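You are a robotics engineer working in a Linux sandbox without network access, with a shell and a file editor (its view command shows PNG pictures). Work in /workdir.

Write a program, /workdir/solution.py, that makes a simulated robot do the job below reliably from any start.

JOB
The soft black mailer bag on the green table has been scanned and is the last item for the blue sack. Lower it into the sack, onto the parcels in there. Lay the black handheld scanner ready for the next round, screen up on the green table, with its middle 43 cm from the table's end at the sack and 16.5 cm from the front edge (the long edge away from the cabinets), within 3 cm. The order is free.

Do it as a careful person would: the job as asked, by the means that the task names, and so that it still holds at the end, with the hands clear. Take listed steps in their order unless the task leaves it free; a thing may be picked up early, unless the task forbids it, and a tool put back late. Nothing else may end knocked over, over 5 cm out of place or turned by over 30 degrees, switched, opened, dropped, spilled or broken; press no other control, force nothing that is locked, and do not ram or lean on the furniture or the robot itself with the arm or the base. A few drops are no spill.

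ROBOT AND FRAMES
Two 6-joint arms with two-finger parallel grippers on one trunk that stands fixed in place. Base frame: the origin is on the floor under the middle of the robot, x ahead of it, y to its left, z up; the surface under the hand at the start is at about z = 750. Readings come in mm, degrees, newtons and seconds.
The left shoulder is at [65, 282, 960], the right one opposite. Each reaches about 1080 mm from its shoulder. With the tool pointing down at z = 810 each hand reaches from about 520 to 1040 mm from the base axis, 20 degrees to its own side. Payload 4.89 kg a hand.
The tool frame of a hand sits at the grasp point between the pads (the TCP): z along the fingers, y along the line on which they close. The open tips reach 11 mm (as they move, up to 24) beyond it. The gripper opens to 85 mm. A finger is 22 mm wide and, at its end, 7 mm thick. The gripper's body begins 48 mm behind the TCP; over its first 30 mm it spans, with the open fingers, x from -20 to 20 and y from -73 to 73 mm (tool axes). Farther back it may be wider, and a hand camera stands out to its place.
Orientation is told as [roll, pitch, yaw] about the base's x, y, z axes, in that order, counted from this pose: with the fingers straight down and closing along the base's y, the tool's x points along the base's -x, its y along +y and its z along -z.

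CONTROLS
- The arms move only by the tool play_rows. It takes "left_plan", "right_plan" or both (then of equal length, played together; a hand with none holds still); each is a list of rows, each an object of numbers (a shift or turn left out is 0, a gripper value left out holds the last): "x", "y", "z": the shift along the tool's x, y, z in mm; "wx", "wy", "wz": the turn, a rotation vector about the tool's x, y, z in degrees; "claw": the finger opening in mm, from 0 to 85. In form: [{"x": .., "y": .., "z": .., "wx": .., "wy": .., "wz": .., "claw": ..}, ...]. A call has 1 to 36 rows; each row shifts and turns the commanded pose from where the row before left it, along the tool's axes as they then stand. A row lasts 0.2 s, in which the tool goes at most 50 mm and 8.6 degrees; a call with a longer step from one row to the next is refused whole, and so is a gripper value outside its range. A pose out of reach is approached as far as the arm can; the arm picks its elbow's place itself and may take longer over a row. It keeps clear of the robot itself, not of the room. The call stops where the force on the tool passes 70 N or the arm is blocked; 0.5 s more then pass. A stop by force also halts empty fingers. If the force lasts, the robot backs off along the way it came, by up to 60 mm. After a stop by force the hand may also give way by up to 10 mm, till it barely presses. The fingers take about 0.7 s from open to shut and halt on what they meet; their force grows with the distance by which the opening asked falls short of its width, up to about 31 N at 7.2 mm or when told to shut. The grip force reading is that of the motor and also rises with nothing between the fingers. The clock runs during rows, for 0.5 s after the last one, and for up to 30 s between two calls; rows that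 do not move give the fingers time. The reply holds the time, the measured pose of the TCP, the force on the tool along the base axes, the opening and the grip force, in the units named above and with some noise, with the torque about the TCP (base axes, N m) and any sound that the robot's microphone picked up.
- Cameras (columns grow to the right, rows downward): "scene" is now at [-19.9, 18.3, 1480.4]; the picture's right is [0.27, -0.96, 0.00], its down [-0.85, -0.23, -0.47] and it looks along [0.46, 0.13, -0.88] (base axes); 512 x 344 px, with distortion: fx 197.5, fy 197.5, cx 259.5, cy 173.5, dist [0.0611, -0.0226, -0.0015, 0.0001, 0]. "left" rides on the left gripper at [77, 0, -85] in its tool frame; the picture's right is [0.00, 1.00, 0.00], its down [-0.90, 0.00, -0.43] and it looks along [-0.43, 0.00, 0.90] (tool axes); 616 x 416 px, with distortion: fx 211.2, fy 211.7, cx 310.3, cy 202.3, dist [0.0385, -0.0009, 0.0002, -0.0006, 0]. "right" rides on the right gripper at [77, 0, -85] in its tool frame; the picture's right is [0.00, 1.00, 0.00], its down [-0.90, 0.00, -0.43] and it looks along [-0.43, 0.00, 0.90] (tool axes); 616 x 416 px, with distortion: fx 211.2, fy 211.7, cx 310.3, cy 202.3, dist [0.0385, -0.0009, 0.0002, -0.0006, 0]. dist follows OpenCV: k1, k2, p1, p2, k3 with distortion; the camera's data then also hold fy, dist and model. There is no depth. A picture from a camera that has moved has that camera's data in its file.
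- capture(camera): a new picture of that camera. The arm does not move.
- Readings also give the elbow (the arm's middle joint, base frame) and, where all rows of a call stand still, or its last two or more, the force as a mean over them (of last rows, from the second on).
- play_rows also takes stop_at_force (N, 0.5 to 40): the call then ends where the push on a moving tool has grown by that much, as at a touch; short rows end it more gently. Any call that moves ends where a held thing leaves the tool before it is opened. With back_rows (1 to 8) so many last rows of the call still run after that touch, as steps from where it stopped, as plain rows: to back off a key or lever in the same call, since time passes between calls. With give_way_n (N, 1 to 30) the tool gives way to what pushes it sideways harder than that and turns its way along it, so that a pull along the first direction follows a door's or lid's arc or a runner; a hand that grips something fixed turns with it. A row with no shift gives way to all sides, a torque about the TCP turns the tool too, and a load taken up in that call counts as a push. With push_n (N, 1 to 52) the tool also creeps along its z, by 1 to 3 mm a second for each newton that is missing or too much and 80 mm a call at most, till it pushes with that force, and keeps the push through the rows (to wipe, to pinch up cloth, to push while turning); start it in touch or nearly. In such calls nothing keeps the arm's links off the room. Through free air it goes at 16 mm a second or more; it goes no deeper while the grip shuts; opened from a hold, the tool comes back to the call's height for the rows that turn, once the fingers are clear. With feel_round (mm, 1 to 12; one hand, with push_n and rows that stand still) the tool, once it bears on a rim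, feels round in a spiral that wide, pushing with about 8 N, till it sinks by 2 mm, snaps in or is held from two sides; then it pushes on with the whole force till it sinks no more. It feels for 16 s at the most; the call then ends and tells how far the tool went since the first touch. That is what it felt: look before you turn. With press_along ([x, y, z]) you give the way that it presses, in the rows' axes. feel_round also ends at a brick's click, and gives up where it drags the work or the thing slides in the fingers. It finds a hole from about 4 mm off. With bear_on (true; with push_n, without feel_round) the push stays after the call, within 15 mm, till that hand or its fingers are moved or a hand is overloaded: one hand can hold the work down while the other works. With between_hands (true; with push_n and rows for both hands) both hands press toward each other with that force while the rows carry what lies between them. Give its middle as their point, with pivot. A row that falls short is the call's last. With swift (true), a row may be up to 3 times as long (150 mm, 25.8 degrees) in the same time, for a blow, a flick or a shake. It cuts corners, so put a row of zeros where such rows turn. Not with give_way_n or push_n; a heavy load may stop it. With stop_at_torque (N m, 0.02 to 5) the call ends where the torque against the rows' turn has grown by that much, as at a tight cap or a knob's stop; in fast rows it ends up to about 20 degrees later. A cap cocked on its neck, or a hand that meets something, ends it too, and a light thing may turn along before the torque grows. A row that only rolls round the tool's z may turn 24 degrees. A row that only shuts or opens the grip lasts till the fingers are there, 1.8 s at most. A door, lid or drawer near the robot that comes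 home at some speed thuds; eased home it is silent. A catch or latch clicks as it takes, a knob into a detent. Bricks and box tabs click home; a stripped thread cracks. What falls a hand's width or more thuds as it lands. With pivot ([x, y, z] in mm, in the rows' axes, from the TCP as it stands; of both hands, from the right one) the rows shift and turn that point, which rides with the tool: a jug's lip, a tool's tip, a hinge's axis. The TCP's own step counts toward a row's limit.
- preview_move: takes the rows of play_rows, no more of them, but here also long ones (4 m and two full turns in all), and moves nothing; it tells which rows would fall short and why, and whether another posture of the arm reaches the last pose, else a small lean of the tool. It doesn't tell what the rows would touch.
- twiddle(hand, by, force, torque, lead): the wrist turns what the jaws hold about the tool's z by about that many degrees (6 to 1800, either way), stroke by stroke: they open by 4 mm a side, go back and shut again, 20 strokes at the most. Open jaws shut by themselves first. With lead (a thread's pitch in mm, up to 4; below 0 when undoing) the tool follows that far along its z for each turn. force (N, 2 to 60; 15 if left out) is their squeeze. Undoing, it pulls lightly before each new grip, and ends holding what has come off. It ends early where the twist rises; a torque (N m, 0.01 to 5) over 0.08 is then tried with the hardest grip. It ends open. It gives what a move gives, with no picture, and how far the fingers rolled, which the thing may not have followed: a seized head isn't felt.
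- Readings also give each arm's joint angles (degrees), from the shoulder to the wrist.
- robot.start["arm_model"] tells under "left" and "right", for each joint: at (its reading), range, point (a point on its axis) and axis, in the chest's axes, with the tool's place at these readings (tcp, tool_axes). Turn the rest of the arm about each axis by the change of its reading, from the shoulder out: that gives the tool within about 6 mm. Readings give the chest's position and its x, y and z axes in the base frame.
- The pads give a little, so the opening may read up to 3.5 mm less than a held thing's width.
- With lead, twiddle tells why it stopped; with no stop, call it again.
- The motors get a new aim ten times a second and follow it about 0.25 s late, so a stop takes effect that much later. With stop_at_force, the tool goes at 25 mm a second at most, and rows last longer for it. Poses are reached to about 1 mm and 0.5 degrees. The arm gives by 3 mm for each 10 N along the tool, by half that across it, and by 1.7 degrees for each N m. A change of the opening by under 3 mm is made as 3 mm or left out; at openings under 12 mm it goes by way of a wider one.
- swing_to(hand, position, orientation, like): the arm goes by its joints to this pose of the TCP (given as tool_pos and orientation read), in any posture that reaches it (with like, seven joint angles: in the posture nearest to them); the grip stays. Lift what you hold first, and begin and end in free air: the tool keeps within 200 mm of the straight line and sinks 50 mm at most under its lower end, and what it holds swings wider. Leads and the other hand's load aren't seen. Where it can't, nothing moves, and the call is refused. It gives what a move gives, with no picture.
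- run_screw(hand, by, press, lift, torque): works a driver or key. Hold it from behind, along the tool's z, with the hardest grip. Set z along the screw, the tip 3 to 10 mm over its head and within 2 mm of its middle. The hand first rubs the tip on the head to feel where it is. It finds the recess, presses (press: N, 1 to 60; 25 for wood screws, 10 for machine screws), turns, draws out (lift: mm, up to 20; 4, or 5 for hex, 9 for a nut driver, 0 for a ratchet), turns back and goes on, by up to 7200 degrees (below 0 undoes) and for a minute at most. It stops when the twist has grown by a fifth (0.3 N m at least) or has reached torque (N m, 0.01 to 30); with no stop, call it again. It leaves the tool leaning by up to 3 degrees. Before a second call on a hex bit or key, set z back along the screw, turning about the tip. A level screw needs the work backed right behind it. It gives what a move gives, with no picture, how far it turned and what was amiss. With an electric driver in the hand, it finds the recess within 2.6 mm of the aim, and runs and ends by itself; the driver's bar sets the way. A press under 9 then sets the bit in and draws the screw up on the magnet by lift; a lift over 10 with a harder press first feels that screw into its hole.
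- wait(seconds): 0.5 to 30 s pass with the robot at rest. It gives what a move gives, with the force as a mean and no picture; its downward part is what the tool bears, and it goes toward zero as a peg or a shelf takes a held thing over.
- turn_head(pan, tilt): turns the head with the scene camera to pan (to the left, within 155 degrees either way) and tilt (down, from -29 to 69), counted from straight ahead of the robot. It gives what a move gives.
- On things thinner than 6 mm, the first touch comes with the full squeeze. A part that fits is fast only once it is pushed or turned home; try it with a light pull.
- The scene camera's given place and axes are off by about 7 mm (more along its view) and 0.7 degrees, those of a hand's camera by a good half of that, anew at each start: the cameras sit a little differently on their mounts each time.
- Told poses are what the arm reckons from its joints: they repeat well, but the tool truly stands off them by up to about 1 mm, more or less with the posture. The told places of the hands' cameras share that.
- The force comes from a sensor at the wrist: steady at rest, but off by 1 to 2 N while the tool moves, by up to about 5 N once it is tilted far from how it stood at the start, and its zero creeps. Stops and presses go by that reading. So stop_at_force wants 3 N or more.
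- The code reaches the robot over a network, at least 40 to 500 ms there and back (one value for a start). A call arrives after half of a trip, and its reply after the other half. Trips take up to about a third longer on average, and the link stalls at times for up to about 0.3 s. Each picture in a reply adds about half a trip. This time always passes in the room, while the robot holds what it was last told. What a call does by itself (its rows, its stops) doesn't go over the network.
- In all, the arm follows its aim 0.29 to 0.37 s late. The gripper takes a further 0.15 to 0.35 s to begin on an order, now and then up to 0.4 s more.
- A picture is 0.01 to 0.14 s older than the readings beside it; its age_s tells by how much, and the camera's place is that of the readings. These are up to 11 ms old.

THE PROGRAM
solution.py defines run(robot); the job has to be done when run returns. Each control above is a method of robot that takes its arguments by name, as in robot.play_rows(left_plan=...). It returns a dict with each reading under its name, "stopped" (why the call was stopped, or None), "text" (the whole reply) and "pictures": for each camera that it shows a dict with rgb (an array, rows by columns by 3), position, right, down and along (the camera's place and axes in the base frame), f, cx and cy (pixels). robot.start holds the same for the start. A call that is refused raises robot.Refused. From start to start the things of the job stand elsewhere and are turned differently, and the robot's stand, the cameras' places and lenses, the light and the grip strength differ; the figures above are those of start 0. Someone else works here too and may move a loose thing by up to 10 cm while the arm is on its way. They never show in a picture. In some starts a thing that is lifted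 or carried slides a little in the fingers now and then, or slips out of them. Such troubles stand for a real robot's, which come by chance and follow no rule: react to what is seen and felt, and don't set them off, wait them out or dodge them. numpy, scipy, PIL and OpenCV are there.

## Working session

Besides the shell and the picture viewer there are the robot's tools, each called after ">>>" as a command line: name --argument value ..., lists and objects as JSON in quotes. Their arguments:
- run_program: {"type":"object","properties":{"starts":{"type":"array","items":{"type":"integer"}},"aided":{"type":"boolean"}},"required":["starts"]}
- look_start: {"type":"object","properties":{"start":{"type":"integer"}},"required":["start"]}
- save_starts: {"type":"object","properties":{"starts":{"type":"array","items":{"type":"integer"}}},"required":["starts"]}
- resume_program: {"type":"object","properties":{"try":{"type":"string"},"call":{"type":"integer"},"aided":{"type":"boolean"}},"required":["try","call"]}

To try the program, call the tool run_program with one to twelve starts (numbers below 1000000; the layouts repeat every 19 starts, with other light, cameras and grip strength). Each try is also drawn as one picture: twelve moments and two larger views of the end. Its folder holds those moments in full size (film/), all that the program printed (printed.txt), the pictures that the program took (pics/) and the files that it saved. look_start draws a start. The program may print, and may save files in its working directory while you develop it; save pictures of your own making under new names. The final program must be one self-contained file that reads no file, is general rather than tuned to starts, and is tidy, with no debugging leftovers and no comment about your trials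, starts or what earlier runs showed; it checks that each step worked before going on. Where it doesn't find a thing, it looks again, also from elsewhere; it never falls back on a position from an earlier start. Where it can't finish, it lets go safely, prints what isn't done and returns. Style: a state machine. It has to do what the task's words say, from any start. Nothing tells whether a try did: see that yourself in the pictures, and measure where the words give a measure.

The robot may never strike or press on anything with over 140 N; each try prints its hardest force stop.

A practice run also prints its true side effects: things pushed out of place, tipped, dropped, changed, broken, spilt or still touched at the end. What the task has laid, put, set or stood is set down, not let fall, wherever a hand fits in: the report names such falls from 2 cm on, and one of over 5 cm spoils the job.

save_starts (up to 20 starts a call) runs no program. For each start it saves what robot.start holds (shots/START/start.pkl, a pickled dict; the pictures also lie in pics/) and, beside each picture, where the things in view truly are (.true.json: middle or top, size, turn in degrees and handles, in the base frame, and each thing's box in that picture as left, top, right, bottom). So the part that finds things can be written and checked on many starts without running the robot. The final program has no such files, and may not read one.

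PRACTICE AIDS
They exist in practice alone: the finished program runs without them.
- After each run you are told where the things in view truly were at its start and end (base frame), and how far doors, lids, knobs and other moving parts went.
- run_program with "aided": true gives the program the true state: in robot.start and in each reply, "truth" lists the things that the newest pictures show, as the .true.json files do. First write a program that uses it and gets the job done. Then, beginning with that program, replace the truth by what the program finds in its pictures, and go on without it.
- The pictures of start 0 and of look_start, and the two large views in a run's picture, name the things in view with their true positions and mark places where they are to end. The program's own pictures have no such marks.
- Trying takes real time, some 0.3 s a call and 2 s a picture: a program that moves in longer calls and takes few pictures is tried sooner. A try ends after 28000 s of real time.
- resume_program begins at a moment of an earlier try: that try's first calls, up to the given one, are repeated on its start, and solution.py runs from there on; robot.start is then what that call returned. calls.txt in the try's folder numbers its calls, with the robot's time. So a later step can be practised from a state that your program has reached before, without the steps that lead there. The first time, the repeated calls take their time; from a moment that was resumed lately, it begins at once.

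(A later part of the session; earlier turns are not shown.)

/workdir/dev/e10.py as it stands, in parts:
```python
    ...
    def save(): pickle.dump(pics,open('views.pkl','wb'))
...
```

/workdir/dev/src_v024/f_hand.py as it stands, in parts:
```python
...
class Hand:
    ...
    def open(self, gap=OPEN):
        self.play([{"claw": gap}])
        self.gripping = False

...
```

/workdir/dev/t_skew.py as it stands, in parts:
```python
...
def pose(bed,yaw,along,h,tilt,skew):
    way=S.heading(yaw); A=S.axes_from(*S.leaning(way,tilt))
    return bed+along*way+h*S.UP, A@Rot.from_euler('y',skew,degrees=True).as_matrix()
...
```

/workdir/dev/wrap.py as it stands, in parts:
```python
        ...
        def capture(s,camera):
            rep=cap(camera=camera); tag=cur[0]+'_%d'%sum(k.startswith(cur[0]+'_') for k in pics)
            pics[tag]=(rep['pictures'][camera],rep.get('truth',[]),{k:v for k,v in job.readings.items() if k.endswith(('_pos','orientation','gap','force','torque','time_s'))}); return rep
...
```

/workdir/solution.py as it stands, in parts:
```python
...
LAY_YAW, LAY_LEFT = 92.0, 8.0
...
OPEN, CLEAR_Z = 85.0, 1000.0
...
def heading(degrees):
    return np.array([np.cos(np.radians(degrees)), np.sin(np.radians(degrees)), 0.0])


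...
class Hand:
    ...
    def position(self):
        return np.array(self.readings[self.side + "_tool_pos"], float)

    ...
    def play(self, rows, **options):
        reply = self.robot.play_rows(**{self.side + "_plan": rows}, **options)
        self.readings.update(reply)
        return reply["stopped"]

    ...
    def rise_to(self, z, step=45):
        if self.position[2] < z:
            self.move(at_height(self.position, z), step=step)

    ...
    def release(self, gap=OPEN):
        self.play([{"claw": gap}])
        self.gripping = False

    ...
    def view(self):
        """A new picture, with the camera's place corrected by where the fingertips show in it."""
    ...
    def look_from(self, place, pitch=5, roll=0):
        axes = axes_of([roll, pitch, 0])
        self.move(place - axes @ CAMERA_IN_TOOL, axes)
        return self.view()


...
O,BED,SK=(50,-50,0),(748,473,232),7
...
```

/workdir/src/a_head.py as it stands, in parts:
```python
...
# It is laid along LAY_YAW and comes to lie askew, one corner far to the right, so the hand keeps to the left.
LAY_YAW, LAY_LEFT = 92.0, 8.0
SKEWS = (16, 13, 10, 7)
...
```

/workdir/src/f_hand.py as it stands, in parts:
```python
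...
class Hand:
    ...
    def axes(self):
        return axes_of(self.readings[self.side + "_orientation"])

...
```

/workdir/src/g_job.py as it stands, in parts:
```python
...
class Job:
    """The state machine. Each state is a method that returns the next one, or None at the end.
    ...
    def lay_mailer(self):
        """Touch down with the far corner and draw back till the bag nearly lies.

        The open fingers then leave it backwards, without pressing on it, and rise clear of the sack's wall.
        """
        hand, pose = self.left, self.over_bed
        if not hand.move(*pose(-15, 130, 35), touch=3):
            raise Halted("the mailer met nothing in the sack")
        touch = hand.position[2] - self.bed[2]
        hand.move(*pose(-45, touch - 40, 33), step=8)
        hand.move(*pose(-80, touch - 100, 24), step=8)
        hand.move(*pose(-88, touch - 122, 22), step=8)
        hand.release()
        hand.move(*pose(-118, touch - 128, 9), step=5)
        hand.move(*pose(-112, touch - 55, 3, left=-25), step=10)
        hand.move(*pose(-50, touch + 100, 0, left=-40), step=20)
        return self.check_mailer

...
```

```bash
cd /workdir && sed -i 's/pose(-88, touch - 122, 22)/pose(-87, touch - 116, 22)/; s/pose(-118, touch - 128, 9)/pose(-118, touch - 123, 9)/' src/g_job.py && sed -i 's/^LAY_YAW, LAY_LEFT = 92.0, 8.0/LAY_YAW, LAY_LEFT = 92.0, 5.0/' src/a_head.py
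cat > dev/e25.py <<'EOF'


def run(robot):
    from PIL import Image
    job=Job(robot); L=job.left; R=job.right; r=job.readings; job.parts=job.parts[:1]
    ims=[]; lay=job.lay_mailer
    def lay_mailer():
        o=np.round((job.bed-[733,478,0])/50)*50; o[2]=0
        R.look_from(np.array([580.,min(190+o[1],170),970]),pitch=20,roll=27); mv=L.move; out=[]
        def bag():
            for t in robot.capture(camera='left')['truth']:
                if 'mailer' in t['name']: return '%d,%d,%d'%tuple(np.array(t['centre'])-o)
        def move(*a,**k):
            t=mv(*a,**k)
            if len(out) in (3,4,6):
                x=R.view().rgb[60:330,170:480]; ims.append((255*(x/255)**.7).astype(np.uint8))
            out.append('%s%.0f F%.0f %s|'%('T' if t else '',np.linalg.norm(L.position-a[0]),np.linalg.norm(r['left_contact_force']),bag() if len(out) in (2,3,4,5,6) else '')); return t
        L.move=move; nxt=lay(); L.move=mv; R.rise_to(1000)
        print('o',o[:2],'skew',np.degrees(Rotation.from_matrix(job.skew).magnitude()).round(),'bed',job.bed.round()-o,*out)
        Image.fromarray(np.hstack(ims)).save('side.png')
        return nxt
    job.lay_mailer=lay_mailer
    job.run()
EOF
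cat src/*.py dev/e25.py > solution.py; grep -n "pose(" src/g_job.py
```

```text
134:        if not hand.move(*pose(-15, 130, 35), touch=3):
137:        hand.move(*pose(-45, touch - 40, 33), step=8)
138:        hand.move(*pose(-80, touch - 100, 24), step=8)
139:        hand.move(*pose(-87, touch - 116, 22), step=8)
141:        hand.move(*pose(-118, touch - 123, 9), step=5)
142:        hand.move(*pose(-112, touch - 55, 3, left=-25), step=10)
143:        hand.move(*pose(-50, touch + 100, 0, left=-40), step=20)
```

>>> run_program --starts '[10,12,14,3,17,7,0,8]' --aided true

```text
start 10: the program ran to its end; ended at 113 s after 64 calls; force stops 0; side effects: none; picture: runs/043_start10/film.png
truly, at the start (base frame, mm): black mailer bag middle [569.0, -71.0, 874.0]; blue sack middle [865.0, 426.0, 321.0]; handheld scanner middle [884.0, -196.0, 760.0], turned -37.0 degrees; green table top [727.0, -549.0, 750.0], turned -94.0 degrees; held parcel middle [570.0, -80.0, 804.0], turned -90.0 degrees; front scan key middle [849.0, -244.0, 770.0], slid to -0.0 (shut 0.0, open 1.0); left scan key middle [861.0, -164.0, 760.0], slid to -0.0 (shut 0.0, open 1.0)
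truly, at the end (base frame, mm): black mailer bag middle [754.0, 352.0, 250.0]; blue sack middle [864.0, 426.0, 321.0]; handheld scanner middle [884.0, -196.0, 760.0], turned -37.0 degrees; held parcel middle [570.0, -80.0, 804.0], turned -90.0 degrees
truly, parts that move: front scan key slides from 0 (shut) to 1 (open) mm: -0 at the start, -0 to -0 on the way, -0 at the end; left scan key slides from 0 (shut) to 1 (open) mm: -0 at the start, -0 to -0 on the way, -0 at the end; left cabinet left door turns from 0 (shut) to 100 (open) degrees: 4.6 at the start, 4.6 to 4.6 on the way, 4.6 at the end
o [ 50. -50.] skew 13.0 bed [729. 486. 238.] T67 F2 | 1 F3 | 1 F3 720,484,279| 1 F4 720,480,270| 1 F3 702,444,259| 1 F3 711,419,291| 1 F1 704,402,250|
Done.

start 12: the program ran to its end; ended at 184 s after 132 calls; force stops 0; side effects: none; picture: runs/043_start12/film.png
truly, at the start (base frame, mm): black mailer bag middle [569.0, -71.0, 874.0]; blue sack middle [865.0, 426.0, 321.0]; handheld scanner middle [1028.0, -10.0, 760.0], turned -37.0 degrees; green table top [727.0, -549.0, 750.0], turned -94.0 degrees; held parcel middle [570.0, -80.0, 804.0], turned -90.0 degrees
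truly, at the end (base frame, mm): blue sack middle [864.0, 426.0, 320.0]; handheld scanner middle [1028.0, -10.0, 760.0], turned -37.0 degrees; green table top [727.0, -549.0, 750.0], turned -94.0 degrees; held parcel middle [570.0, -80.0, 804.0], turned -90.0 degrees; long parcel middle [761.0, -583.0, 787.0], turned -52.0 degrees
truly, parts that move: left cabinet left door turns from 0 (shut) to 100 (open) degrees: 4.6 at the start, 4.6 to 4.6 on the way, 4.6 at the end; left scan key slides from 0 (shut) to 1 (open) mm: -0 at the start, -0 to -0 on the way, -0 at the end; front scan key slides from 0 (shut) to 1 (open) mm: -0 at the start, -0 to -0 on the way, -0 at the end
o [ 50. -50.] skew 7.0 bed [740. 474. 226.] T80 F5 | 1 F5 | 2 F3 727,468,282| 1 F2 726,463,272| 2 F3 710,427,261| 1 F3 720,406,293| 1 F2 750,301,102|
Not done: the mailer is not on the parcels in the sack

start 14: the program ran to its end; ended at 97 s after 64 calls; force stops 0; side effects: none; picture: runs/043_start14/film.png
truly, at the start (base frame, mm): black mailer bag middle [569.0, 29.0, 874.0]; blue sack middle [865.0, 526.0, 321.0]; handheld scanner middle [833.0, -132.0, 760.0], turned -37.0 degrees; green table top [727.0, -449.0, 750.0], turned -94.0 degrees; held parcel middle [570.0, 20.0, 804.0], turned -90.0 degrees; front scan key middle [798.0, -180.0, 770.0], slid to -0.0 (shut 0.0, open 1.0); left scan key middle [810.0, -100.0, 760.0], slid to -0.0 (shut 0.0, open 1.0)
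truly, at the end (base frame, mm): black mailer bag middle [762.0, 452.0, 253.0]; blue sack middle [864.0, 526.0, 321.0]; handheld scanner middle [833.0, -132.0, 760.0], turned -37.0 degrees; held parcel middle [570.0, 20.0, 804.0], turned -90.0 degrees
truly, parts that move: front scan key slides from 0 (shut) to 1 (open) mm: -0 at the start, -0 to -0 on the way, -0 at the end; left scan key slides from 0 (shut) to 1 (open) mm: -0 at the start, -0 to -0 on the way, -0 at the end; left cabinet left door turns from 0 (shut) to 100 (open) degrees: 4.6 at the start, 4.6 to 4.6 on the way, 4.6 at the end
o [50. 50.] skew 13.0 bed [738. 486. 245.] T63 F1 | 1 F4 | 1 F2 726,482,281| 2 F4 726,477,272| 2 F1 710,441,262| 1 F2 720,418,294| 1 F1 712,402,253|
Done.

start 3: the program ran to its end; ended at 110 s after 63 calls; force stops 0; side effects: none; picture: runs/043_start3/film.png
truly, at the start (base frame, mm): black mailer bag middle [469.0, -71.0, 874.0]; blue sack middle [765.0, 426.0, 321.0]; handheld scanner middle [816.0, 38.0, 760.0], turned -37.0 degrees; green table top [627.0, -549.0, 750.0], turned -94.0 degrees; held parcel middle [470.0, -80.0, 804.0], turned -90.0 degrees; front scan key middle [781.0, -10.0, 770.0], slid to -0.0 (shut 0.0, open 1.0)
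truly, at the end (base frame, mm): black mailer bag middle [653.0, 356.0, 250.0]; blue sack middle [764.0, 426.0, 321.0]; handheld scanner middle [816.0, 38.0, 760.0], turned -37.0 degrees; held parcel middle [470.0, -80.0, 804.0], turned -90.0 degrees
truly, parts that move: front scan key slides from 0 (shut) to 1 (open) mm: -0 at the start, -0 to -0 on the way, -0 at the end; left scan key slides from 0 (shut) to 1 (open) mm: -0 at the start, -0 to -0 on the way, -0 at the end; left cabinet left door turns from 0 (shut) to 100 (open) degrees: 4.6 at the start, 4.6 to 4.6 on the way, 4.6 at the end
o [-50. -50.] skew 16.0 bed [731. 485. 240.] T67 F2 | 2 F4 | 1 F3 713,481,278| 0 F3 714,476,269| 0 F2 699,440,260| 1 F2 709,414,292| 1 F1 703,406,250|
Done.

start 17: the program ran to its end; ended at 98 s after 63 calls; force stops 0; side effects: none; picture: runs/043_start17/film.png
truly, at the start (base frame, mm): black mailer bag middle [469.0, -71.0, 874.0]; blue sack middle [765.0, 426.0, 321.0]; handheld scanner middle [860.0, 13.0, 760.0], turned -37.0 degrees; green table top [627.0, -549.0, 750.0], turned -94.0 degrees; held parcel middle [470.0, -80.0, 804.0], turned -90.0 degrees; front scan key middle [825.0, -35.0, 770.0], slid to -0.0 (shut 0.0, open 1.0); left scan key middle [837.0, 45.0, 760.0], slid to -0.0 (shut 0.0, open 1.0)
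truly, at the end (base frame, mm): black mailer bag middle [656.0, 353.0, 251.0]; blue sack middle [764.0, 426.0, 321.0]; handheld scanner middle [860.0, 13.0, 760.0], turned -37.0 degrees; held parcel middle [470.0, -80.0, 804.0], turned -90.0 degrees
truly, parts that move: front scan key slides from 0 (shut) to 1 (open) mm: -0 at the start, -0 to -0 on the way, -0 at the end; left scan key slides from 0 (shut) to 1 (open) mm: -0 at the start, -0 to -0 on the way, -0 at the end; left cabinet left door turns from 0 (shut) to 100 (open) degrees: 4.6 at the start, 4.6 to 4.6 on the way, 4.6 at the end
o [-50. -50.] skew 16.0 bed [732. 480. 240.] T59 F3 | 0 F2 | 1 F4 722,477,278| 1 F4 722,472,269| 1 F1 705,436,258| 1 F1 715,416,288| 1 F0 706,403,251|
Done.

start 7: the program ran to its end; ended at 106 s after 63 calls; force stops 0; side effects: none; picture: runs/043_start7/film.png
truly, at the start (base frame, mm): black mailer bag middle [469.0, 29.0, 874.0]; blue sack middle [765.0, 526.0, 321.0]; handheld scanner middle [714.0, 127.0, 760.0], turned -37.0 degrees; green table top [627.0, -449.0, 750.0], turned -94.0 degrees; held parcel middle [470.0, 20.0, 804.0], turned -90.0 degrees; front scan key middle [679.0, 79.0, 770.0], slid to -0.0 (shut 0.0, open 1.0); left scan key middle [691.0, 159.0, 760.0], slid to -0.0 (shut 0.0, open 1.0)
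truly, at the end (base frame, mm): black mailer bag middle [672.0, 517.0, 257.0]; blue sack middle [764.0, 526.0, 321.0]; handheld scanner middle [714.0, 127.0, 760.0], turned -37.0 degrees; front scan key middle [679.0, 79.0, 770.0], slid to -0.0 (shut 0.0, open 1.0); held parcel middle [470.0, 20.0, 804.0], turned -90.0 degrees
truly, parts that move: front scan key slides from 0 (shut) to 1 (open) mm: -0 at the start, -0 to -0 on the way, -0 at the end; left scan key slides from 0 (shut) to 1 (open) mm: -0 at the start, -0 to -0 on the way, -0 at the end; left cabinet left door turns from 0 (shut) to 100 (open) degrees: 4.6 at the start, 4.6 to 4.6 on the way, 4.6 at the end
o [-50.  50.] skew 16.0 bed [741. 478. 246.] T72 F1 | 2 F3 | 2 F4 725,473,284| 1 F5 725,470,274| 1 F1 722,467,257| 1 F1 722,467,257| 0 F1 722,467,257|
Done.

start 0: the program ran to its end; ended at 95 s after 63 calls; force stops 0; side effects: none; picture: runs/043_start0/film.png
truly, at the start (base frame, mm): black mailer bag middle [519.0, -21.0, 874.0]; blue sack middle [815.0, 476.0, 321.0]; handheld scanner middle [886.0, 7.0, 760.0], turned -37.0 degrees; green table top [677.0, -499.0, 750.0], turned -94.0 degrees; held parcel middle [520.0, -30.0, 804.0], turned -90.0 degrees; tall parcel middle [891.0, -422.0, 843.0], turned -45.0 degrees; long parcel middle [711.0, -533.0, 787.0], turned -52.0 degrees; front scan key middle [851.0, -41.0, 770.0], slid to -0.0 (shut 0.0, open 1.0); left scan key middle [863.0, 39.0, 760.0], slid to -0.0 (shut 0.0, open 1.0); orange-taped parcel middle [1001.0, -211.0, 765.0], turned -87.0 degrees
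truly, at the end (base frame, mm): black mailer bag middle [698.0, 393.0, 249.0]; blue sack middle [814.0, 476.0, 321.0]; handheld scanner middle [886.0, 7.0, 760.0], turned -37.0 degrees; held parcel middle [520.0, -30.0, 804.0], turned -90.0 degrees
truly, parts that move: front scan key slides from 0 (shut) to 1 (open) mm: -0 at the start, -0 to -0 on the way, -0 at the end; left scan key slides from 0 (shut) to 1 (open) mm: -0 at the start, -0 to -0 on the way, -0 at the end; left cabinet left door turns from 0 (shut) to 100 (open) degrees: 4.6 at the start, 4.6 to 4.6 on the way, 4.6 at the end
o [-0. -0.] skew 16.0 bed [728. 473. 248.] T59 F3 | 1 F4 | 0 F3 708,467,277| 1 F4 708,463,268| 1 F3 696,427,259| 0 F1 698,393,248| 1 F1 698,393,249|
Done.

start 8: the program ran to its end; ended at 98 s after 63 calls; force stops 0; side effects: none; picture: runs/043_start8/film.png
truly, at the start (base frame, mm): black mailer bag middle [519.0, 29.0, 874.0]; blue sack middle [815.0, 526.0, 321.0]; handheld scanner middle [752.0, -56.0, 760.0], turned -37.0 degrees; green table top [677.0, -449.0, 750.0], turned -94.0 degrees; front scan key middle [717.0, -104.0, 770.0], slid to -0.0 (shut 0.0, open 1.0); held parcel middle [520.0, 20.0, 804.0], turned -90.0 degrees; left scan key middle [729.0, -24.0, 760.0], slid to -0.0 (shut 0.0, open 1.0); tall parcel middle [891.0, -372.0, 843.0], turned -45.0 degrees; long parcel middle [711.0, -483.0, 787.0], turned -52.0 degrees
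truly, at the end (base frame, mm): black mailer bag middle [722.0, 456.0, 256.0]; blue sack middle [814.0, 526.0, 321.0]; handheld scanner middle [752.0, -56.0, 760.0], turned -37.0 degrees; held parcel middle [520.0, 20.0, 804.0], turned -90.0 degrees; left scan key middle [729.0, -24.0, 760.0], slid to -0.0 (shut 0.0, open 1.0)
truly, parts that move: front scan key slides from 0 (shut) to 1 (open) mm: -0 at the start, -0 to -0 on the way, -0 at the end; left scan key slides from 0 (shut) to 1 (open) mm: -0 at the start, -0 to -0 on the way, -0 at the end; left cabinet left door turns from 0 (shut) to 100 (open) degrees: 4.6 at the start, 4.6 to 4.6 on the way, 4.6 at the end
o [ 0. 50.] skew 16.0 bed [744. 486. 247.] T63 F1 | 1 F0 | 2 F3 735,483,285| 1 F4 735,479,275| 1 F1 719,443,264| 1 F2 728,418,295| 1 F1 722,406,256|
Done.
```

```bash
cd /workdir && grep -n -A22 "def lay_mailer" dev/solution_033.py; grep -n -A6 "def over_bed" dev/solution_033.py; grep -n "LAY_YAW =\|LAY_YAW,\|MAILER_BITE" dev/solution_033.py; ls runs/043_start10/pics | tail -22; python3 - <<'EOF'
from PIL import Image
ims=[Image.open(f'/workdir/runs/043_start{s}/side.png') for s in (10,7,0)]
W=ims[0].width; im=Image.new('RGB',(W,sum(i.height for i in ims)))
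for k,i in enumerate(ims): im.paste(i,(0,k*i.height))
im.save('/workdir/dev/tmp.png')
EOF
```

```text
740:    def lay_mailer(self):
741-        """Touch down with the far corner, draw back till the bag lies, then slide the fingers off it."""
742-        hand, pose = self.left, self.over_bed
743-        if not hand.move(*pose(-15, 130, 35), touch=3):
744-            raise Halted("the mailer met nothing in the sack")
745-        touch = hand.position[2] - self.bed[2]
746-        hand.move(*pose(-45, touch - 40, 33), step=8)
747-        hand.move(*pose(-80, touch - 100, 24), step=8)
748-        hand.release(60)
749-        hand.move(*pose(-98, touch - 165, 10), step=8, touch=4)
750-        low = hand.position[2] - self.bed[2]
751-        hand.release()
752-        hand.move(*pose(-115, low + 5, 8), step=8)
753-        hand.move(*pose(-115, low + 90, 5), step=15)
754-        hand.move(*pose(-50, touch + 100, 0), step=25)
755-        return self.check_mailer
756-
757-    def check_mailer(self):
758-        """The glossy mailer mirrors the sack, so the bed turns blue where it lies."""
759-        points = grid(self.bed + MAILER[2] * UP, 60, 60, 5)
760-        before = self.bare_bed.sample(self.bare_bed.yellow, points)
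761-        views = (self.left.look_from(self.pile + place) for place in OVER_PILE[::-1])
762-        laid = any(np.mean(before - view.sample(view.yellow, points) > 0.25) > 0.4 for view in views)
851:    def over_bed(self, along, height, tilt):
852-        """The pose of a hand so far along the way of laying from the bed and so high, tilted along that way."""
853-        way = heading(LAY_YAW)
854-        return self.bed + along * way + height * UP, axes_from(*leaning(way, tilt))
855-
856-    def free_hands(self):
857-        """Put back what a hand still holds, then open the fingers and draw them clear."""
28:MAILER_BITE, MAILER_GAP, PINCH_ROOM = 24.0, 26.0, 90.0
29:LAY_YAW = 92.0
723:        self.left.move(corner + MAILER_BITE * inward, level, touch=5)
038_right.json
038_right.png
054_right.json
054_right.png
059_left.json
059_left.png
061_right.json
061_right.png
063_left.json
063_left.png
067_right.json
067_right.png
068_left.json
068_left.png
070_left.json
070_left.png
073_right.json
073_right.png
074_left.json
074_left.png
077_left.json
077_left.png
```

View /workdir/dev/tmp.png

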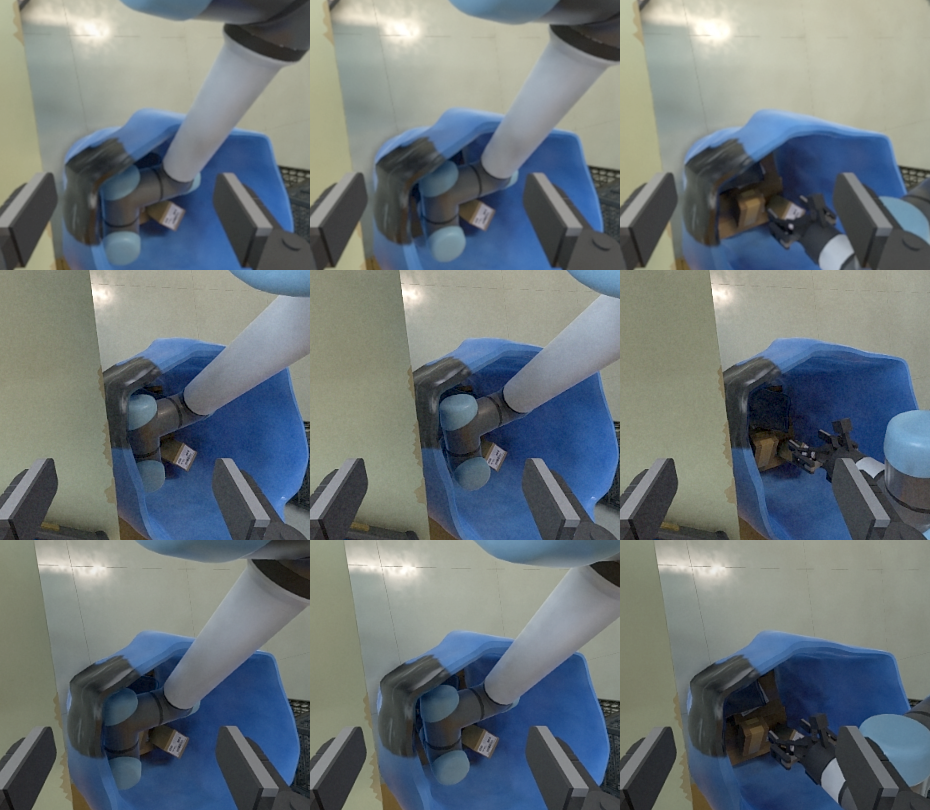

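```bash
cd /workdir && cat runs/043_start10/calls.txt | sed -n 52,82p | cut -c1-150; python3 - <<'EOF'
from PIL import Image
import glob,numpy as np
rows=[]
for s in (10,7):
    fs=sorted(glob.glob(f'/workdir/runs/043_start{s}/pics/*_left.png'))[-6:-1]
    print(fs)
    rows.append(np.hstack([np.array(Image.open(f).convert('RGB').crop((160,60,460,360))) for f in fs]))
a=np.vstack(rows).astype(float); a=255*(a/255)**0.5
Image.fromarray(a.astype(np.uint8)).save('/workdir/dev/tmp.png')
EOF
```

```text
52 95.5 s capture
53 96.0 s capture
54 98.9 s play_rows
55 99.2 s capture
56 102.3 s play_rows
57 102.7 s capture
58 103.2 s capture
59 105.0 s play_rows
60 106.7 s play_rows
61 107.0 s capture
62 109.8 s play_rows
63 110.0 s preview_move
64 112.7 s play_rows
['/workdir/runs/043_start10/pics/059_left.png', '/workdir/runs/043_start10/pics/063_left.png', '/workdir/runs/043_start10/pics/068_left.png', '/workdir/runs/043_start10/pics/070_left.png', '/workdir/runs/043_start10/pics/074_left.png']
['/workdir/runs/043_start7/pics/058_left.png', '/workdir/runs/043_start7/pics/061_left.png', '/workdir/runs/043_start7/pics/066_left.png', '/workdir/runs/043_start7/pics/069_left.png', '/workdir/runs/043_start7/pics/073_left.png']
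```

View /workdir/dev/tmp.png

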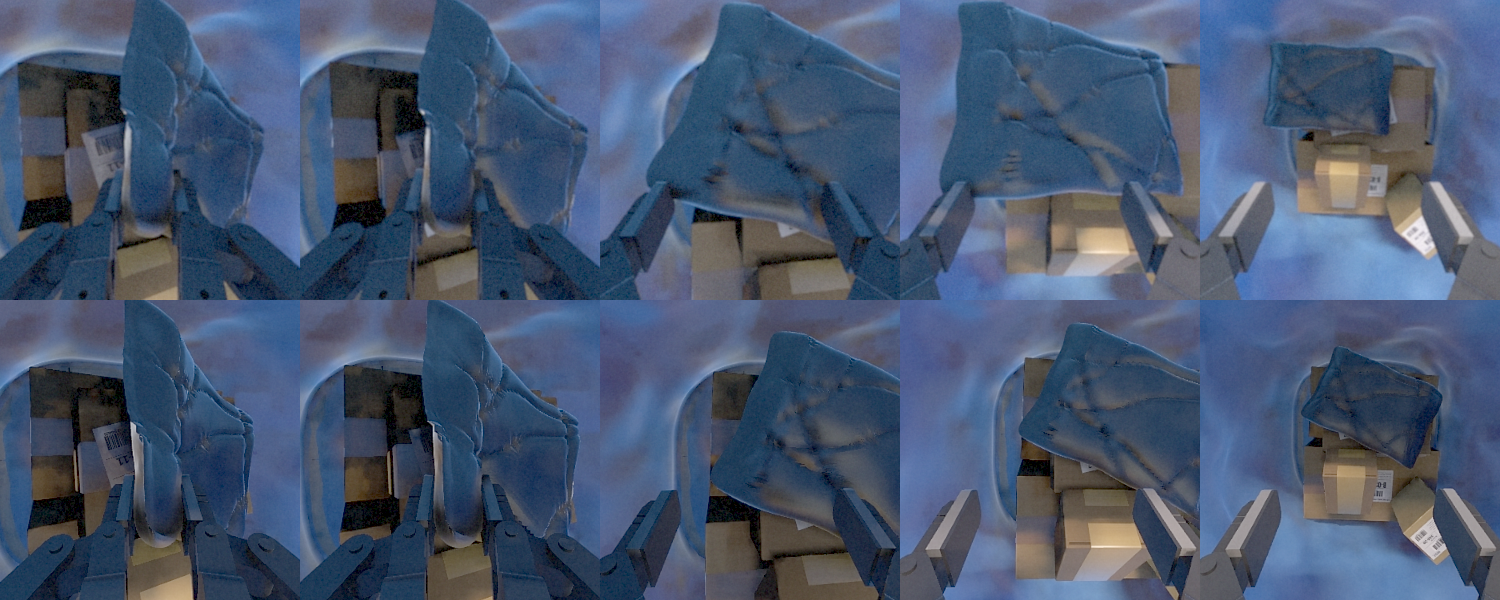

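```bash
cd /workdir && python3 - <<'EOF'
from PIL import Image
import glob,numpy as np
rows=[]
for s in (10,14,3,17):
    fs=sorted(glob.glob(f'/workdir/runs/043_start{s}/pics/*_left.png'))[-6:-1]
    r=[np.array(Image.open(fs[1]).convert('RGB').crop((255,210,345,300)).resize((360,360),Image.BICUBIC))]
    r+=[np.array(Image.open(f).convert('RGB').crop((180,205,270,295)).resize((360,360),Image.BICUBIC)) for f in fs[2:4]]
    rows.append(np.vstack(r))
a=np.hstack(rows).astype(float); a=255*np.clip(a/160,0,1)**0.55
Image.fromarray(a.astype(np.uint8)).save('/workdir/dev/tmp.png')
EOF
cat runs/043_start10/calls.txt | sed -n 38,60p | cut -c1-150
```

```text
38 68.8 s play_rows
39 71.6 s play_rows
40 75.6 s play_rows
41 78.9 s play_rows
42 79.3 s capture
43 82.5 s play_rows
44 84.8 s play_rows
45 87.6 s play_rows
46 87.9 s capture
47 89.7 s play_rows
48 90.0 s capture
49 90.5 s capture
50 92.8 s play_rows
51 95.2 s play_rows
52 95.5 s capture
53 96.0 s capture
54 98.9 s play_rows
55 99.2 s capture
56 102.3 s play_rows
57 102.7 s capture
58 103.2 s capture
59 105.0 s play_rows
60 106.7 s play_rows
```

View /workdir/dev/tmp.png

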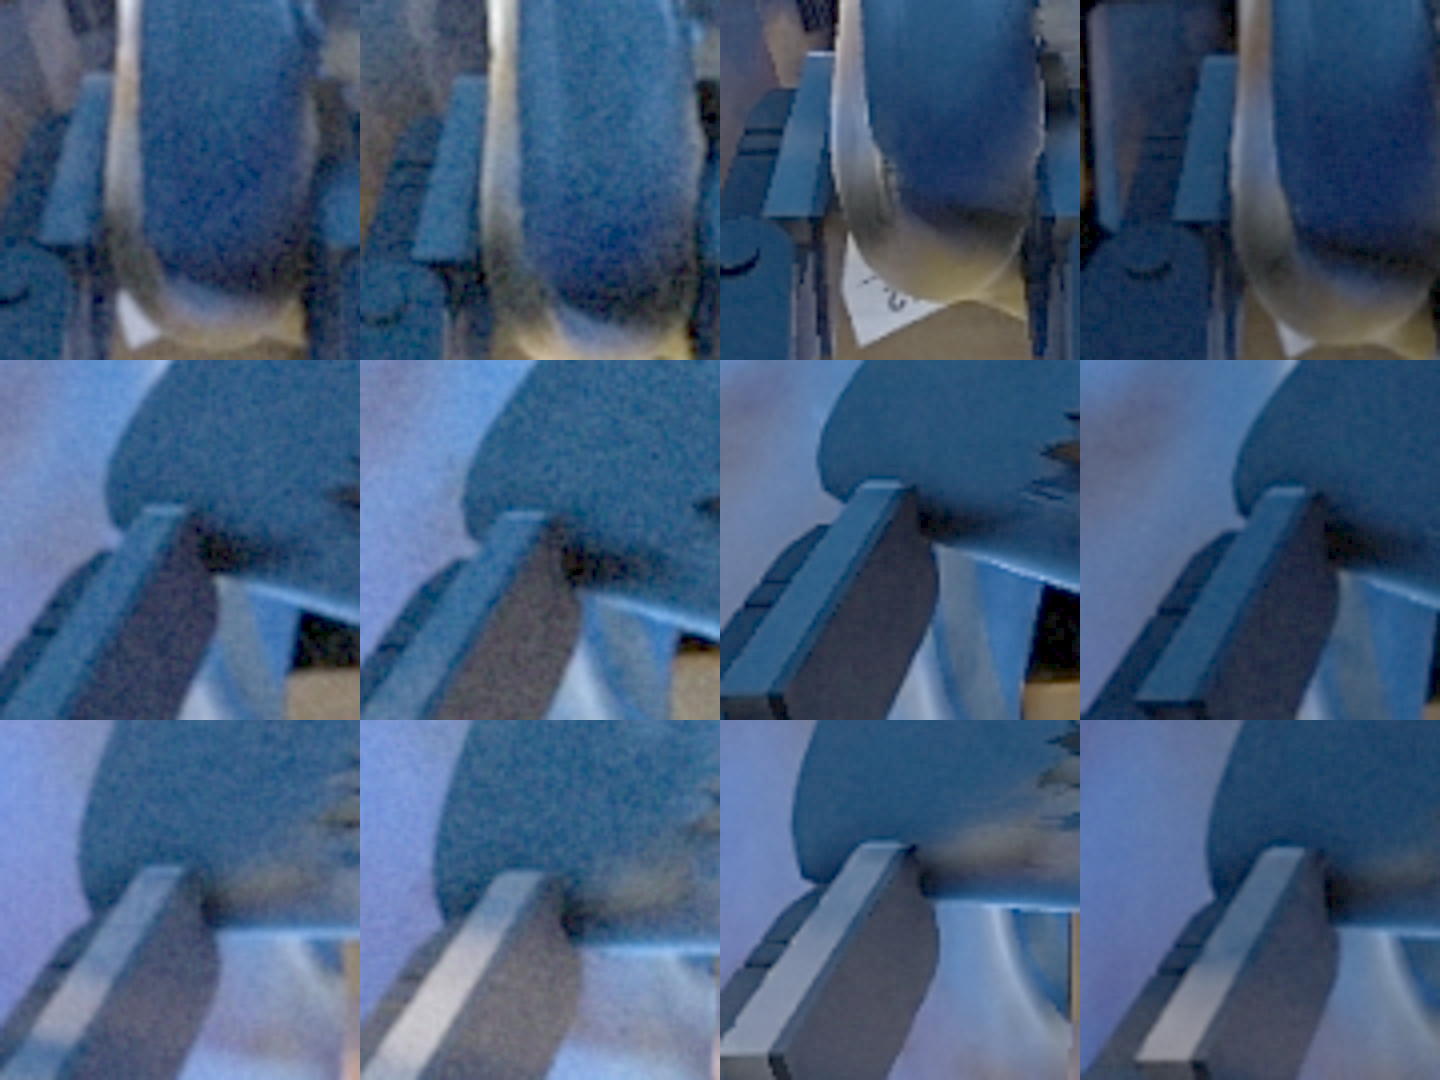

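```bash
cd /workdir && cat > dev/e26.py <<'EOF'


def run(robot):
    from PIL import Image
    job=Job(robot); L=job.left; r=job.readings
    o=np.array(O); job.bed=o+np.array(BED); job.skew=Rotation.from_euler('y',SK,degrees=True).as_matrix(); L.gripping=True
    ims=[]; pose=job.over_bed
    def say(tag):
        rep=robot.capture(camera='left'); ims.append((255*(rep['pictures']['left']['rgb'][100:340,170:450]/255.)**.5).astype(np.uint8))
        for t in rep['truth']:
            if 'mailer' in t['name']:
                print(tag,*np.round(L.position-o).astype(int),'g%.0f'%L.gap,'F',*np.round(r['left_contact_force']).astype(int),'m',*(np.array(t['centre'])-o).astype(int))
    L.move(*pose(-15,130,35),touch=3); T=L.position[2]-job.bed[2]
    def go(a,h,t,step=8,touch=None,left=LAY_LEFT,quiet=False):
        x=L.move(*pose(a,T+h,t,left),step=step,touch=touch)
        if not quiet: say('T' if x else '-')
    def rel(g=OPEN): L.release(g); say('o')
    go(-45,-40,33,quiet=True)
    variant(go,rel,L,say,pose,T)
    while len(ims)%4: ims.append(0*ims[0])
    Image.fromarray(np.vstack([np.hstack(ims[k:k+4]) for k in range(0,len(ims),4)])).save('seq.png')
EOF
cat > dev/mk.sh <<'EOF'
#!/bin/bash
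# usage: mk.sh 'O,BED,SK=...' <<variant
cd /workdir; (cat src/*.py dev/e26.py; echo "$1"; echo "def variant(go,rel,L,say,pose,T):"; sed 's/^/    /') > solution.py
EOF
chmod +x dev/mk.sh
dev/mk.sh 'O,BED,SK=(50,-50,0),(729,486,238),13' <<'EOF'
go(-80,-100,24); rel(40); rel(50); rel(62); rel(74); rel(85)
go(-95,-100,20); go(-95,-70,15); go(-60,-10,10)
EOF
```

```text
(no output)
```

>>> resume_program --try "043_start10" --call 40 --aided true

```text
start 10: the program ran to its end; ended at 102 s after 20 calls; force stops 0; side effects: none; picture: runs/044_start10/film.png
truly, at the start (base frame, mm): black mailer bag middle [569.0, -71.0, 874.0]; blue sack middle [865.0, 426.0, 321.0]; handheld scanner middle [884.0, -196.0, 760.0], turned -37.0 degrees; green table top [727.0, -549.0, 750.0], turned -94.0 degrees; held parcel middle [570.0, -80.0, 804.0], turned -90.0 degrees; front scan key middle [849.0, -244.0, 770.0], slid to -0.0 (shut 0.0, open 1.0); left scan key middle [861.0, -164.0, 760.0], slid to -0.0 (shut 0.0, open 1.0)
truly, at the end (base frame, mm): black mailer bag middle [759.0, 447.0, 253.0]; blue sack middle [864.0, 426.0, 321.0]; handheld scanner middle [884.0, -196.0, 760.0], turned -37.0 degrees; green table top [727.0, -549.0, 750.0], turned -94.0 degrees; small oblong parcel middle [921.0, 380.0, 256.0], turned 0.0 degrees; wide bagged parcel middle [798.0, 425.0, 209.0], turned -90.0 degrees; small upright parcel middle [983.0, 531.0, 253.0], turned -42.0 degrees; long bagged carton middle [775.0, 425.0, 76.0], turned -92.0 degrees; left cabinet left door middle [1134.0, 331.0, 383.0], turned to 4.6 degrees (shut 0.0, open 100.0); big bagged carton middle [950.0, 425.0, 95.0], turned -90.0 degrees; held parcel middle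 [570.0, -80.0, 804.0], turned -90.0 degrees; front scan key middle [849.0, -244.0, 770.0], slid to -0.0 (shut 0.0, open 1.0)
truly, parts that move: front scan key slides from 0 (shut) to 1 (open) mm: -0 at the start, -0 to -0 on the way, -0 at the end; left scan key slides from 0 (shut) to 1 (open) mm: -0 at the start, -0 to -0 on the way, -0 at the end; left cabinet left door turns from 0 (shut) to 100 (open) degrees: 4.6 at the start, 4.6 to 4.6 on the way, 4.6 at the end
- 727 406 333 g24 F 1 3 2 m 717 485 277
o 727 406 332 g40 F 1 0 -1 m 716 494 280
o 727 406 332 g51 F 1 1 -1 m 712 497 275
o 727 406 333 g63 F 2 2 0 m 709 497 253
o 727 406 333 g75 F 2 2 -1 m 709 497 253
o 727 406 333 g85 F 2 2 0 m 709 497 253
- 728 391 332 g85 F 1 2 0 m 709 497 253
- 727 391 363 g85 F 1 2 -1 m 709 497 253
- 726 426 423 g85 F 1 1 -1 m 709 497 253
```

```bash
cd /workdir && dev/mk.sh 'O,BED,SK=(50,-50,0),(729,486,238),13' <<'EOF'
go(-80,-100,24,quiet=True); go(-87,-116,22); rel(40); rel(50); rel(62); rel(74); rel(85)
go(-100,-116,20); go(-95,-70,15); go(-60,-10,10)
EOF
```

```text
(no output)
```

>>> resume_program --try "043_start10" --call 40 --aided true

```text
start 10: the program ran to its end; ended at 105 s after 21 calls; force stops 0; side effects: none; picture: runs/045_start10/film.png
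truly, at the start (base frame, mm): black mailer bag middle [569.0, -71.0, 874.0]; blue sack middle [865.0, 426.0, 321.0]; handheld scanner middle [884.0, -196.0, 760.0], turned -37.0 degrees; green table top [727.0, -549.0, 750.0], turned -94.0 degrees; held parcel middle [570.0, -80.0, 804.0], turned -90.0 degrees; front scan key middle [849.0, -244.0, 770.0], slid to -0.0 (shut 0.0, open 1.0); left scan key middle [861.0, -164.0, 760.0], slid to -0.0 (shut 0.0, open 1.0)
truly, at the end (base frame, mm): black mailer bag middle [747.0, 404.0, 249.0]; blue sack middle [864.0, 426.0, 321.0]; handheld scanner middle [884.0, -196.0, 760.0], turned -37.0 degrees; green table top [727.0, -549.0, 750.0], turned -94.0 degrees; wide bagged parcel middle [798.0, 425.0, 209.0], turned -90.0 degrees; small oblong parcel middle [921.0, 380.0, 256.0], turned 0.0 degrees; small upright parcel middle [983.0, 531.0, 253.0], turned -42.0 degrees; long bagged carton middle [775.0, 425.0, 76.0], turned -92.0 degrees; left cabinet left door middle [1134.0, 331.0, 383.0], turned to 4.6 degrees (shut 0.0, open 100.0); big bagged carton middle [950.0, 425.0, 96.0], turned -90.0 degrees; held parcel middle [570.0, -80.0, 804.0], turned -90.0 degrees; front scan key middle [849.0, -244.0, 770.0], slid to -0.0 (shut 0.0, open 1.0)
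truly, parts that move: front scan key slides from 0 (shut) to 1 (open) mm: -0 at the start, -0 to -0 on the way, -0 at the end; left scan key slides from 0 (shut) to 1 (open) mm: -0 at the start, -0 to -0 on the way, -0 at the end; left cabinet left door turns from 0 (shut) to 100 (open) degrees: 4.6 at the start, 4.6 to 4.6 on the way, 4.6 at the end
- 727 400 317 g24 F 1 3 3 m 717 480 267
o 727 400 317 g41 F 0 0 -1 m 716 491 270
o 727 400 316 g50 F 1 1 -2 m 715 492 270
o 727 400 316 g62 F 1 1 -2 m 712 492 262
o 727 400 316 g74 F 1 2 -2 m 712 490 260
o 727 400 316 g85 F 1 1 -2 m 710 482 260
- 728 384 316 g85 F 1 2 -2 m 705 464 259
- 727 391 363 g85 F 1 2 -2 m 701 455 280
- 726 427 422 g85 F 1 1 -1 m 697 454 249
```

View /workdir/runs/045_start10/seq.png

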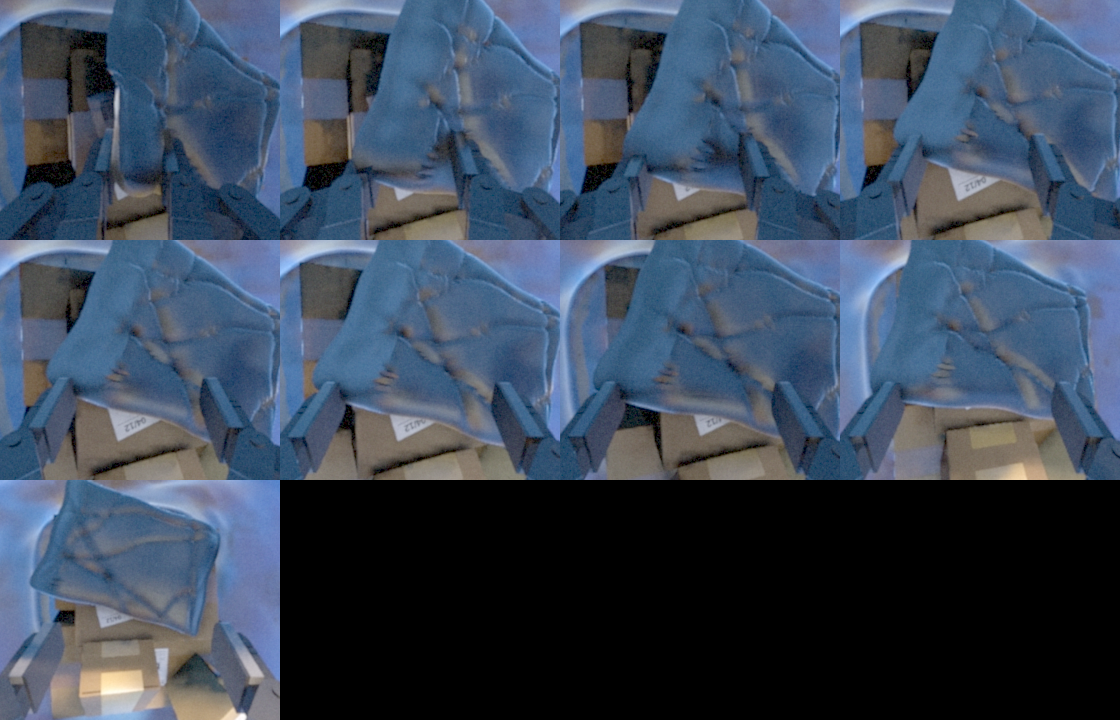

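View /workdir/runs/044_start10/seq.png

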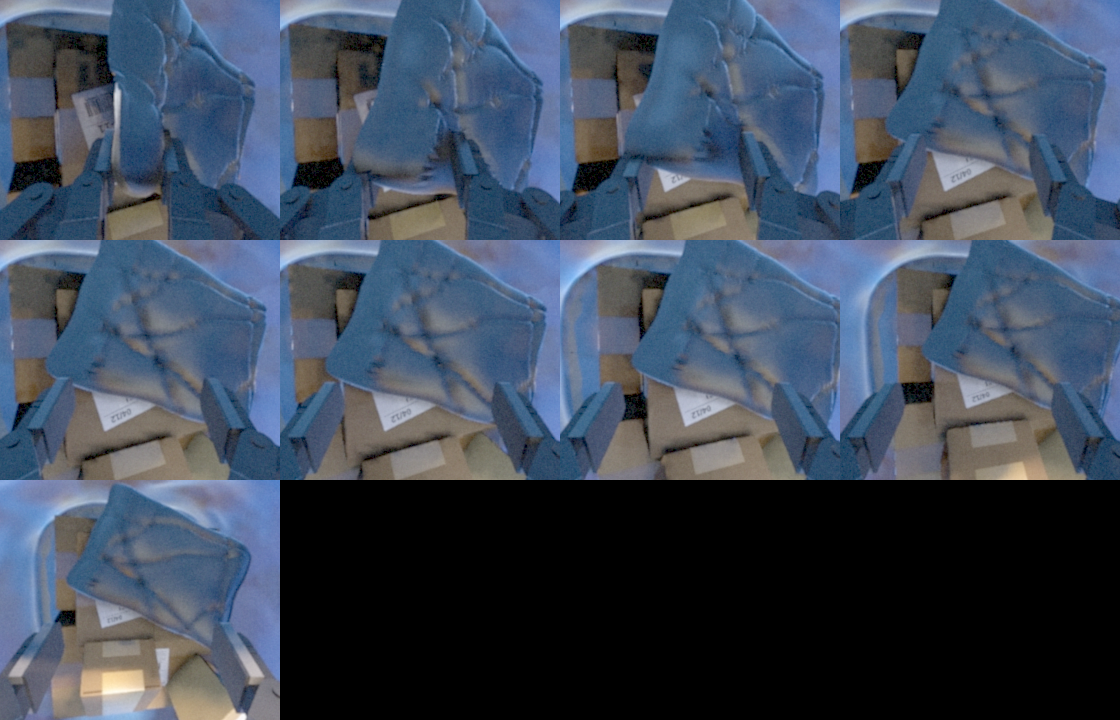

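```bash
cd /workdir && dev/mk.sh 'O,BED,SK=(50,-50,0),(729,486,238),13' <<'EOF'
go(-80,-100,24,quiet=True); go(-87,-116,22); rel(40)
L.move(L.position-40*L.axes[:,2],step=45); say('pull')
rel(85)
go(-60,-10,10)
EOF
```

```text
(no output)
```

>>> resume_program --try "043_start10" --call 40 --aided true

```text
start 10: the program ran to its end; ended at 96 s after 13 calls; force stops 0; side effects: none; picture: runs/046_start10/film.png
truly, at the start (base frame, mm): black mailer bag middle [569.0, -71.0, 874.0]; blue sack middle [865.0, 426.0, 321.0]; handheld scanner middle [884.0, -196.0, 760.0], turned -37.0 degrees; green table top [727.0, -549.0, 750.0], turned -94.0 degrees; held parcel middle [570.0, -80.0, 804.0], turned -90.0 degrees; front scan key middle [849.0, -244.0, 770.0], slid to -0.0 (shut 0.0, open 1.0); left scan key middle [861.0, -164.0, 760.0], slid to -0.0 (shut 0.0, open 1.0)
truly, at the end (base frame, mm): black mailer bag middle [769.0, 418.0, 256.0]; blue sack middle [864.0, 426.0, 321.0]; handheld scanner middle [884.0, -196.0, 760.0], turned -37.0 degrees; green table top [727.0, -549.0, 750.0], turned -94.0 degrees; wide bagged parcel middle [798.0, 425.0, 209.0], turned -90.0 degrees; small oblong parcel middle [921.0, 380.0, 256.0], turned 0.0 degrees; small upright parcel middle [983.0, 531.0, 253.0], turned -42.0 degrees; long bagged carton middle [775.0, 425.0, 76.0], turned -92.0 degrees; left cabinet left door middle [1134.0, 331.0, 383.0], turned to 4.6 degrees (shut 0.0, open 100.0); big bagged carton middle [950.0, 425.0, 95.0], turned -90.0 degrees; held parcel middle [570.0, -80.0, 804.0], turned -90.0 degrees; front scan key middle [849.0, -244.0, 770.0], slid to -0.0 (shut 0.0, open 1.0)
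truly, parts that move: front scan key slides from 0 (shut) to 1 (open) mm: -0 at the start, -0 to -0 on the way, -0 at the end; left scan key slides from 0 (shut) to 1 (open) mm: -0 at the start, -0 to -0 on the way, -0 at the end; left cabinet left door turns from 0 (shut) to 100 (open) degrees: 4.6 at the start, 4.6 to 4.6 on the way, 4.6 at the end
- 727 400 317 g24 F 1 3 3 m 717 480 267
o 727 400 317 g41 F 0 0 -1 m 716 491 270
pull 737 385 352 g40 F 1 1 -2 m 718 477 285
o 737 385 352 g85 F 1 1 -1 m 719 468 256
- 726 426 422 g85 F 0 1 -1 m 719 468 256
```

```bash
cd /workdir && cat dev/search.py | head -40; dev/mk.sh 'O,BED,SK=(50,-50,0),(729,486,238),13' <<'EOF'
go(-60,-60,33)
for k in range(3): L.play([{'claw':26+20*(k+1)-(1 if k==2 else 0),'y':7.}]); say('o')
p=L.position-job_bed(pose); a=p@heading(LAY_YAW); h=p[2]-T; print(a,h)
go(a-15,h-25,30); go(a-28,h-50,26); go(a-38,h-72,22); go(a-60,h-72,15); go(-60,-10,10)
EOF
cat >> solution.py <<'EOF'
def job_bed(pose): return pose(0,0,0,0)[0]
EOF
```

```text
import sys; sys.path.insert(0,'dev')
from kin import *; from lib import frame
import cv2
np.set_printoptions(precision=0,suppress=True,linewidth=200)
rim=np.array([(615,300),(600,400),(610,500),(640,660),(750,700),(880,725),(980,690),(1075,590),(1055,450),(1010,320),(900,240),(740,240),(645,265)],np.float32)
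low=np.array([(640,330),(625,400),(625,500),(650,650),(750,660),(880,670),(960,650),(1010,590),(1000,450),(980,340),(900,295),(740,290),(660,295)],np.float32)
def pen(p,r,off):
    p=p-off
    t=np.clip((p[2]-200)/440,0,1); poly=(low*(1-t)+rim*t).astype(np.float32)
    d=cv2.pointPolygonTest(poly,(float(p[0]),float(p[1])),True)
    if p[2]>640:
        h=p[2]-640
        if h>r: return -99
        r=np.sqrt(r*r-h*h)
    return r-d
def spheres(q):
    p,R,pts,ax=KL.fk(q); z=R[:,2]; S=[]
    wc=p-242*z
    for t in np.linspace(80,262,6): S.append((p-t*z,40,'hand'))
    S.append((p+R@[77,0,-85],20,'cam'))
    for t in np.linspace(-.2,1,4): S.append((pts[4]+(wc-pts[4])*t,40,'w2'))
    for t in np.linspace(-.2,1,4): S.append((pts[3]+(pts[4]-pts[3])*t,42,'w1'))
    for t in np.linspace(0,.8,10): S.append((pts[3]+(pts[2]-pts[3])*t,40,'fore'))
    return S
def ev(p,R,off,q0):
    q,e=KL.ik(p+off,R,q0)
    S=spheres(q); w={}
    for c,r,n in S: w[n]=max(w.get(n,-99),pen(c,r,off))
    tb=min(np.hypot(max(0,c[1]-off[1]-(171+(820-c[0]+off[0])*.07)),max(0,690-c[2],c[2]-750))-r for c,r,n in S)
    return q,e,w,tb
if __name__=='__main__':
  for yaw in(60,90,110,128):
    u=np.array([np.cos(np.radians(yaw)),np.sin(np.radians(yaw)),0])
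    tcp=np.array([745,480,345.])-u*88
    for phi in(30,45):
      for lam in(0,15,30):
        s,c=np.sin(np.radians(phi)),np.cos(np.radians(phi))
        R=frame(u*s+[0,0,-c],u*c+[0,0,s])
        R=R@Rot.from_euler('y',np.sign(R[0,0])*lam,degrees=True).as_matrix()
        out=f'{yaw} {phi} {lam} {tcp}'
```

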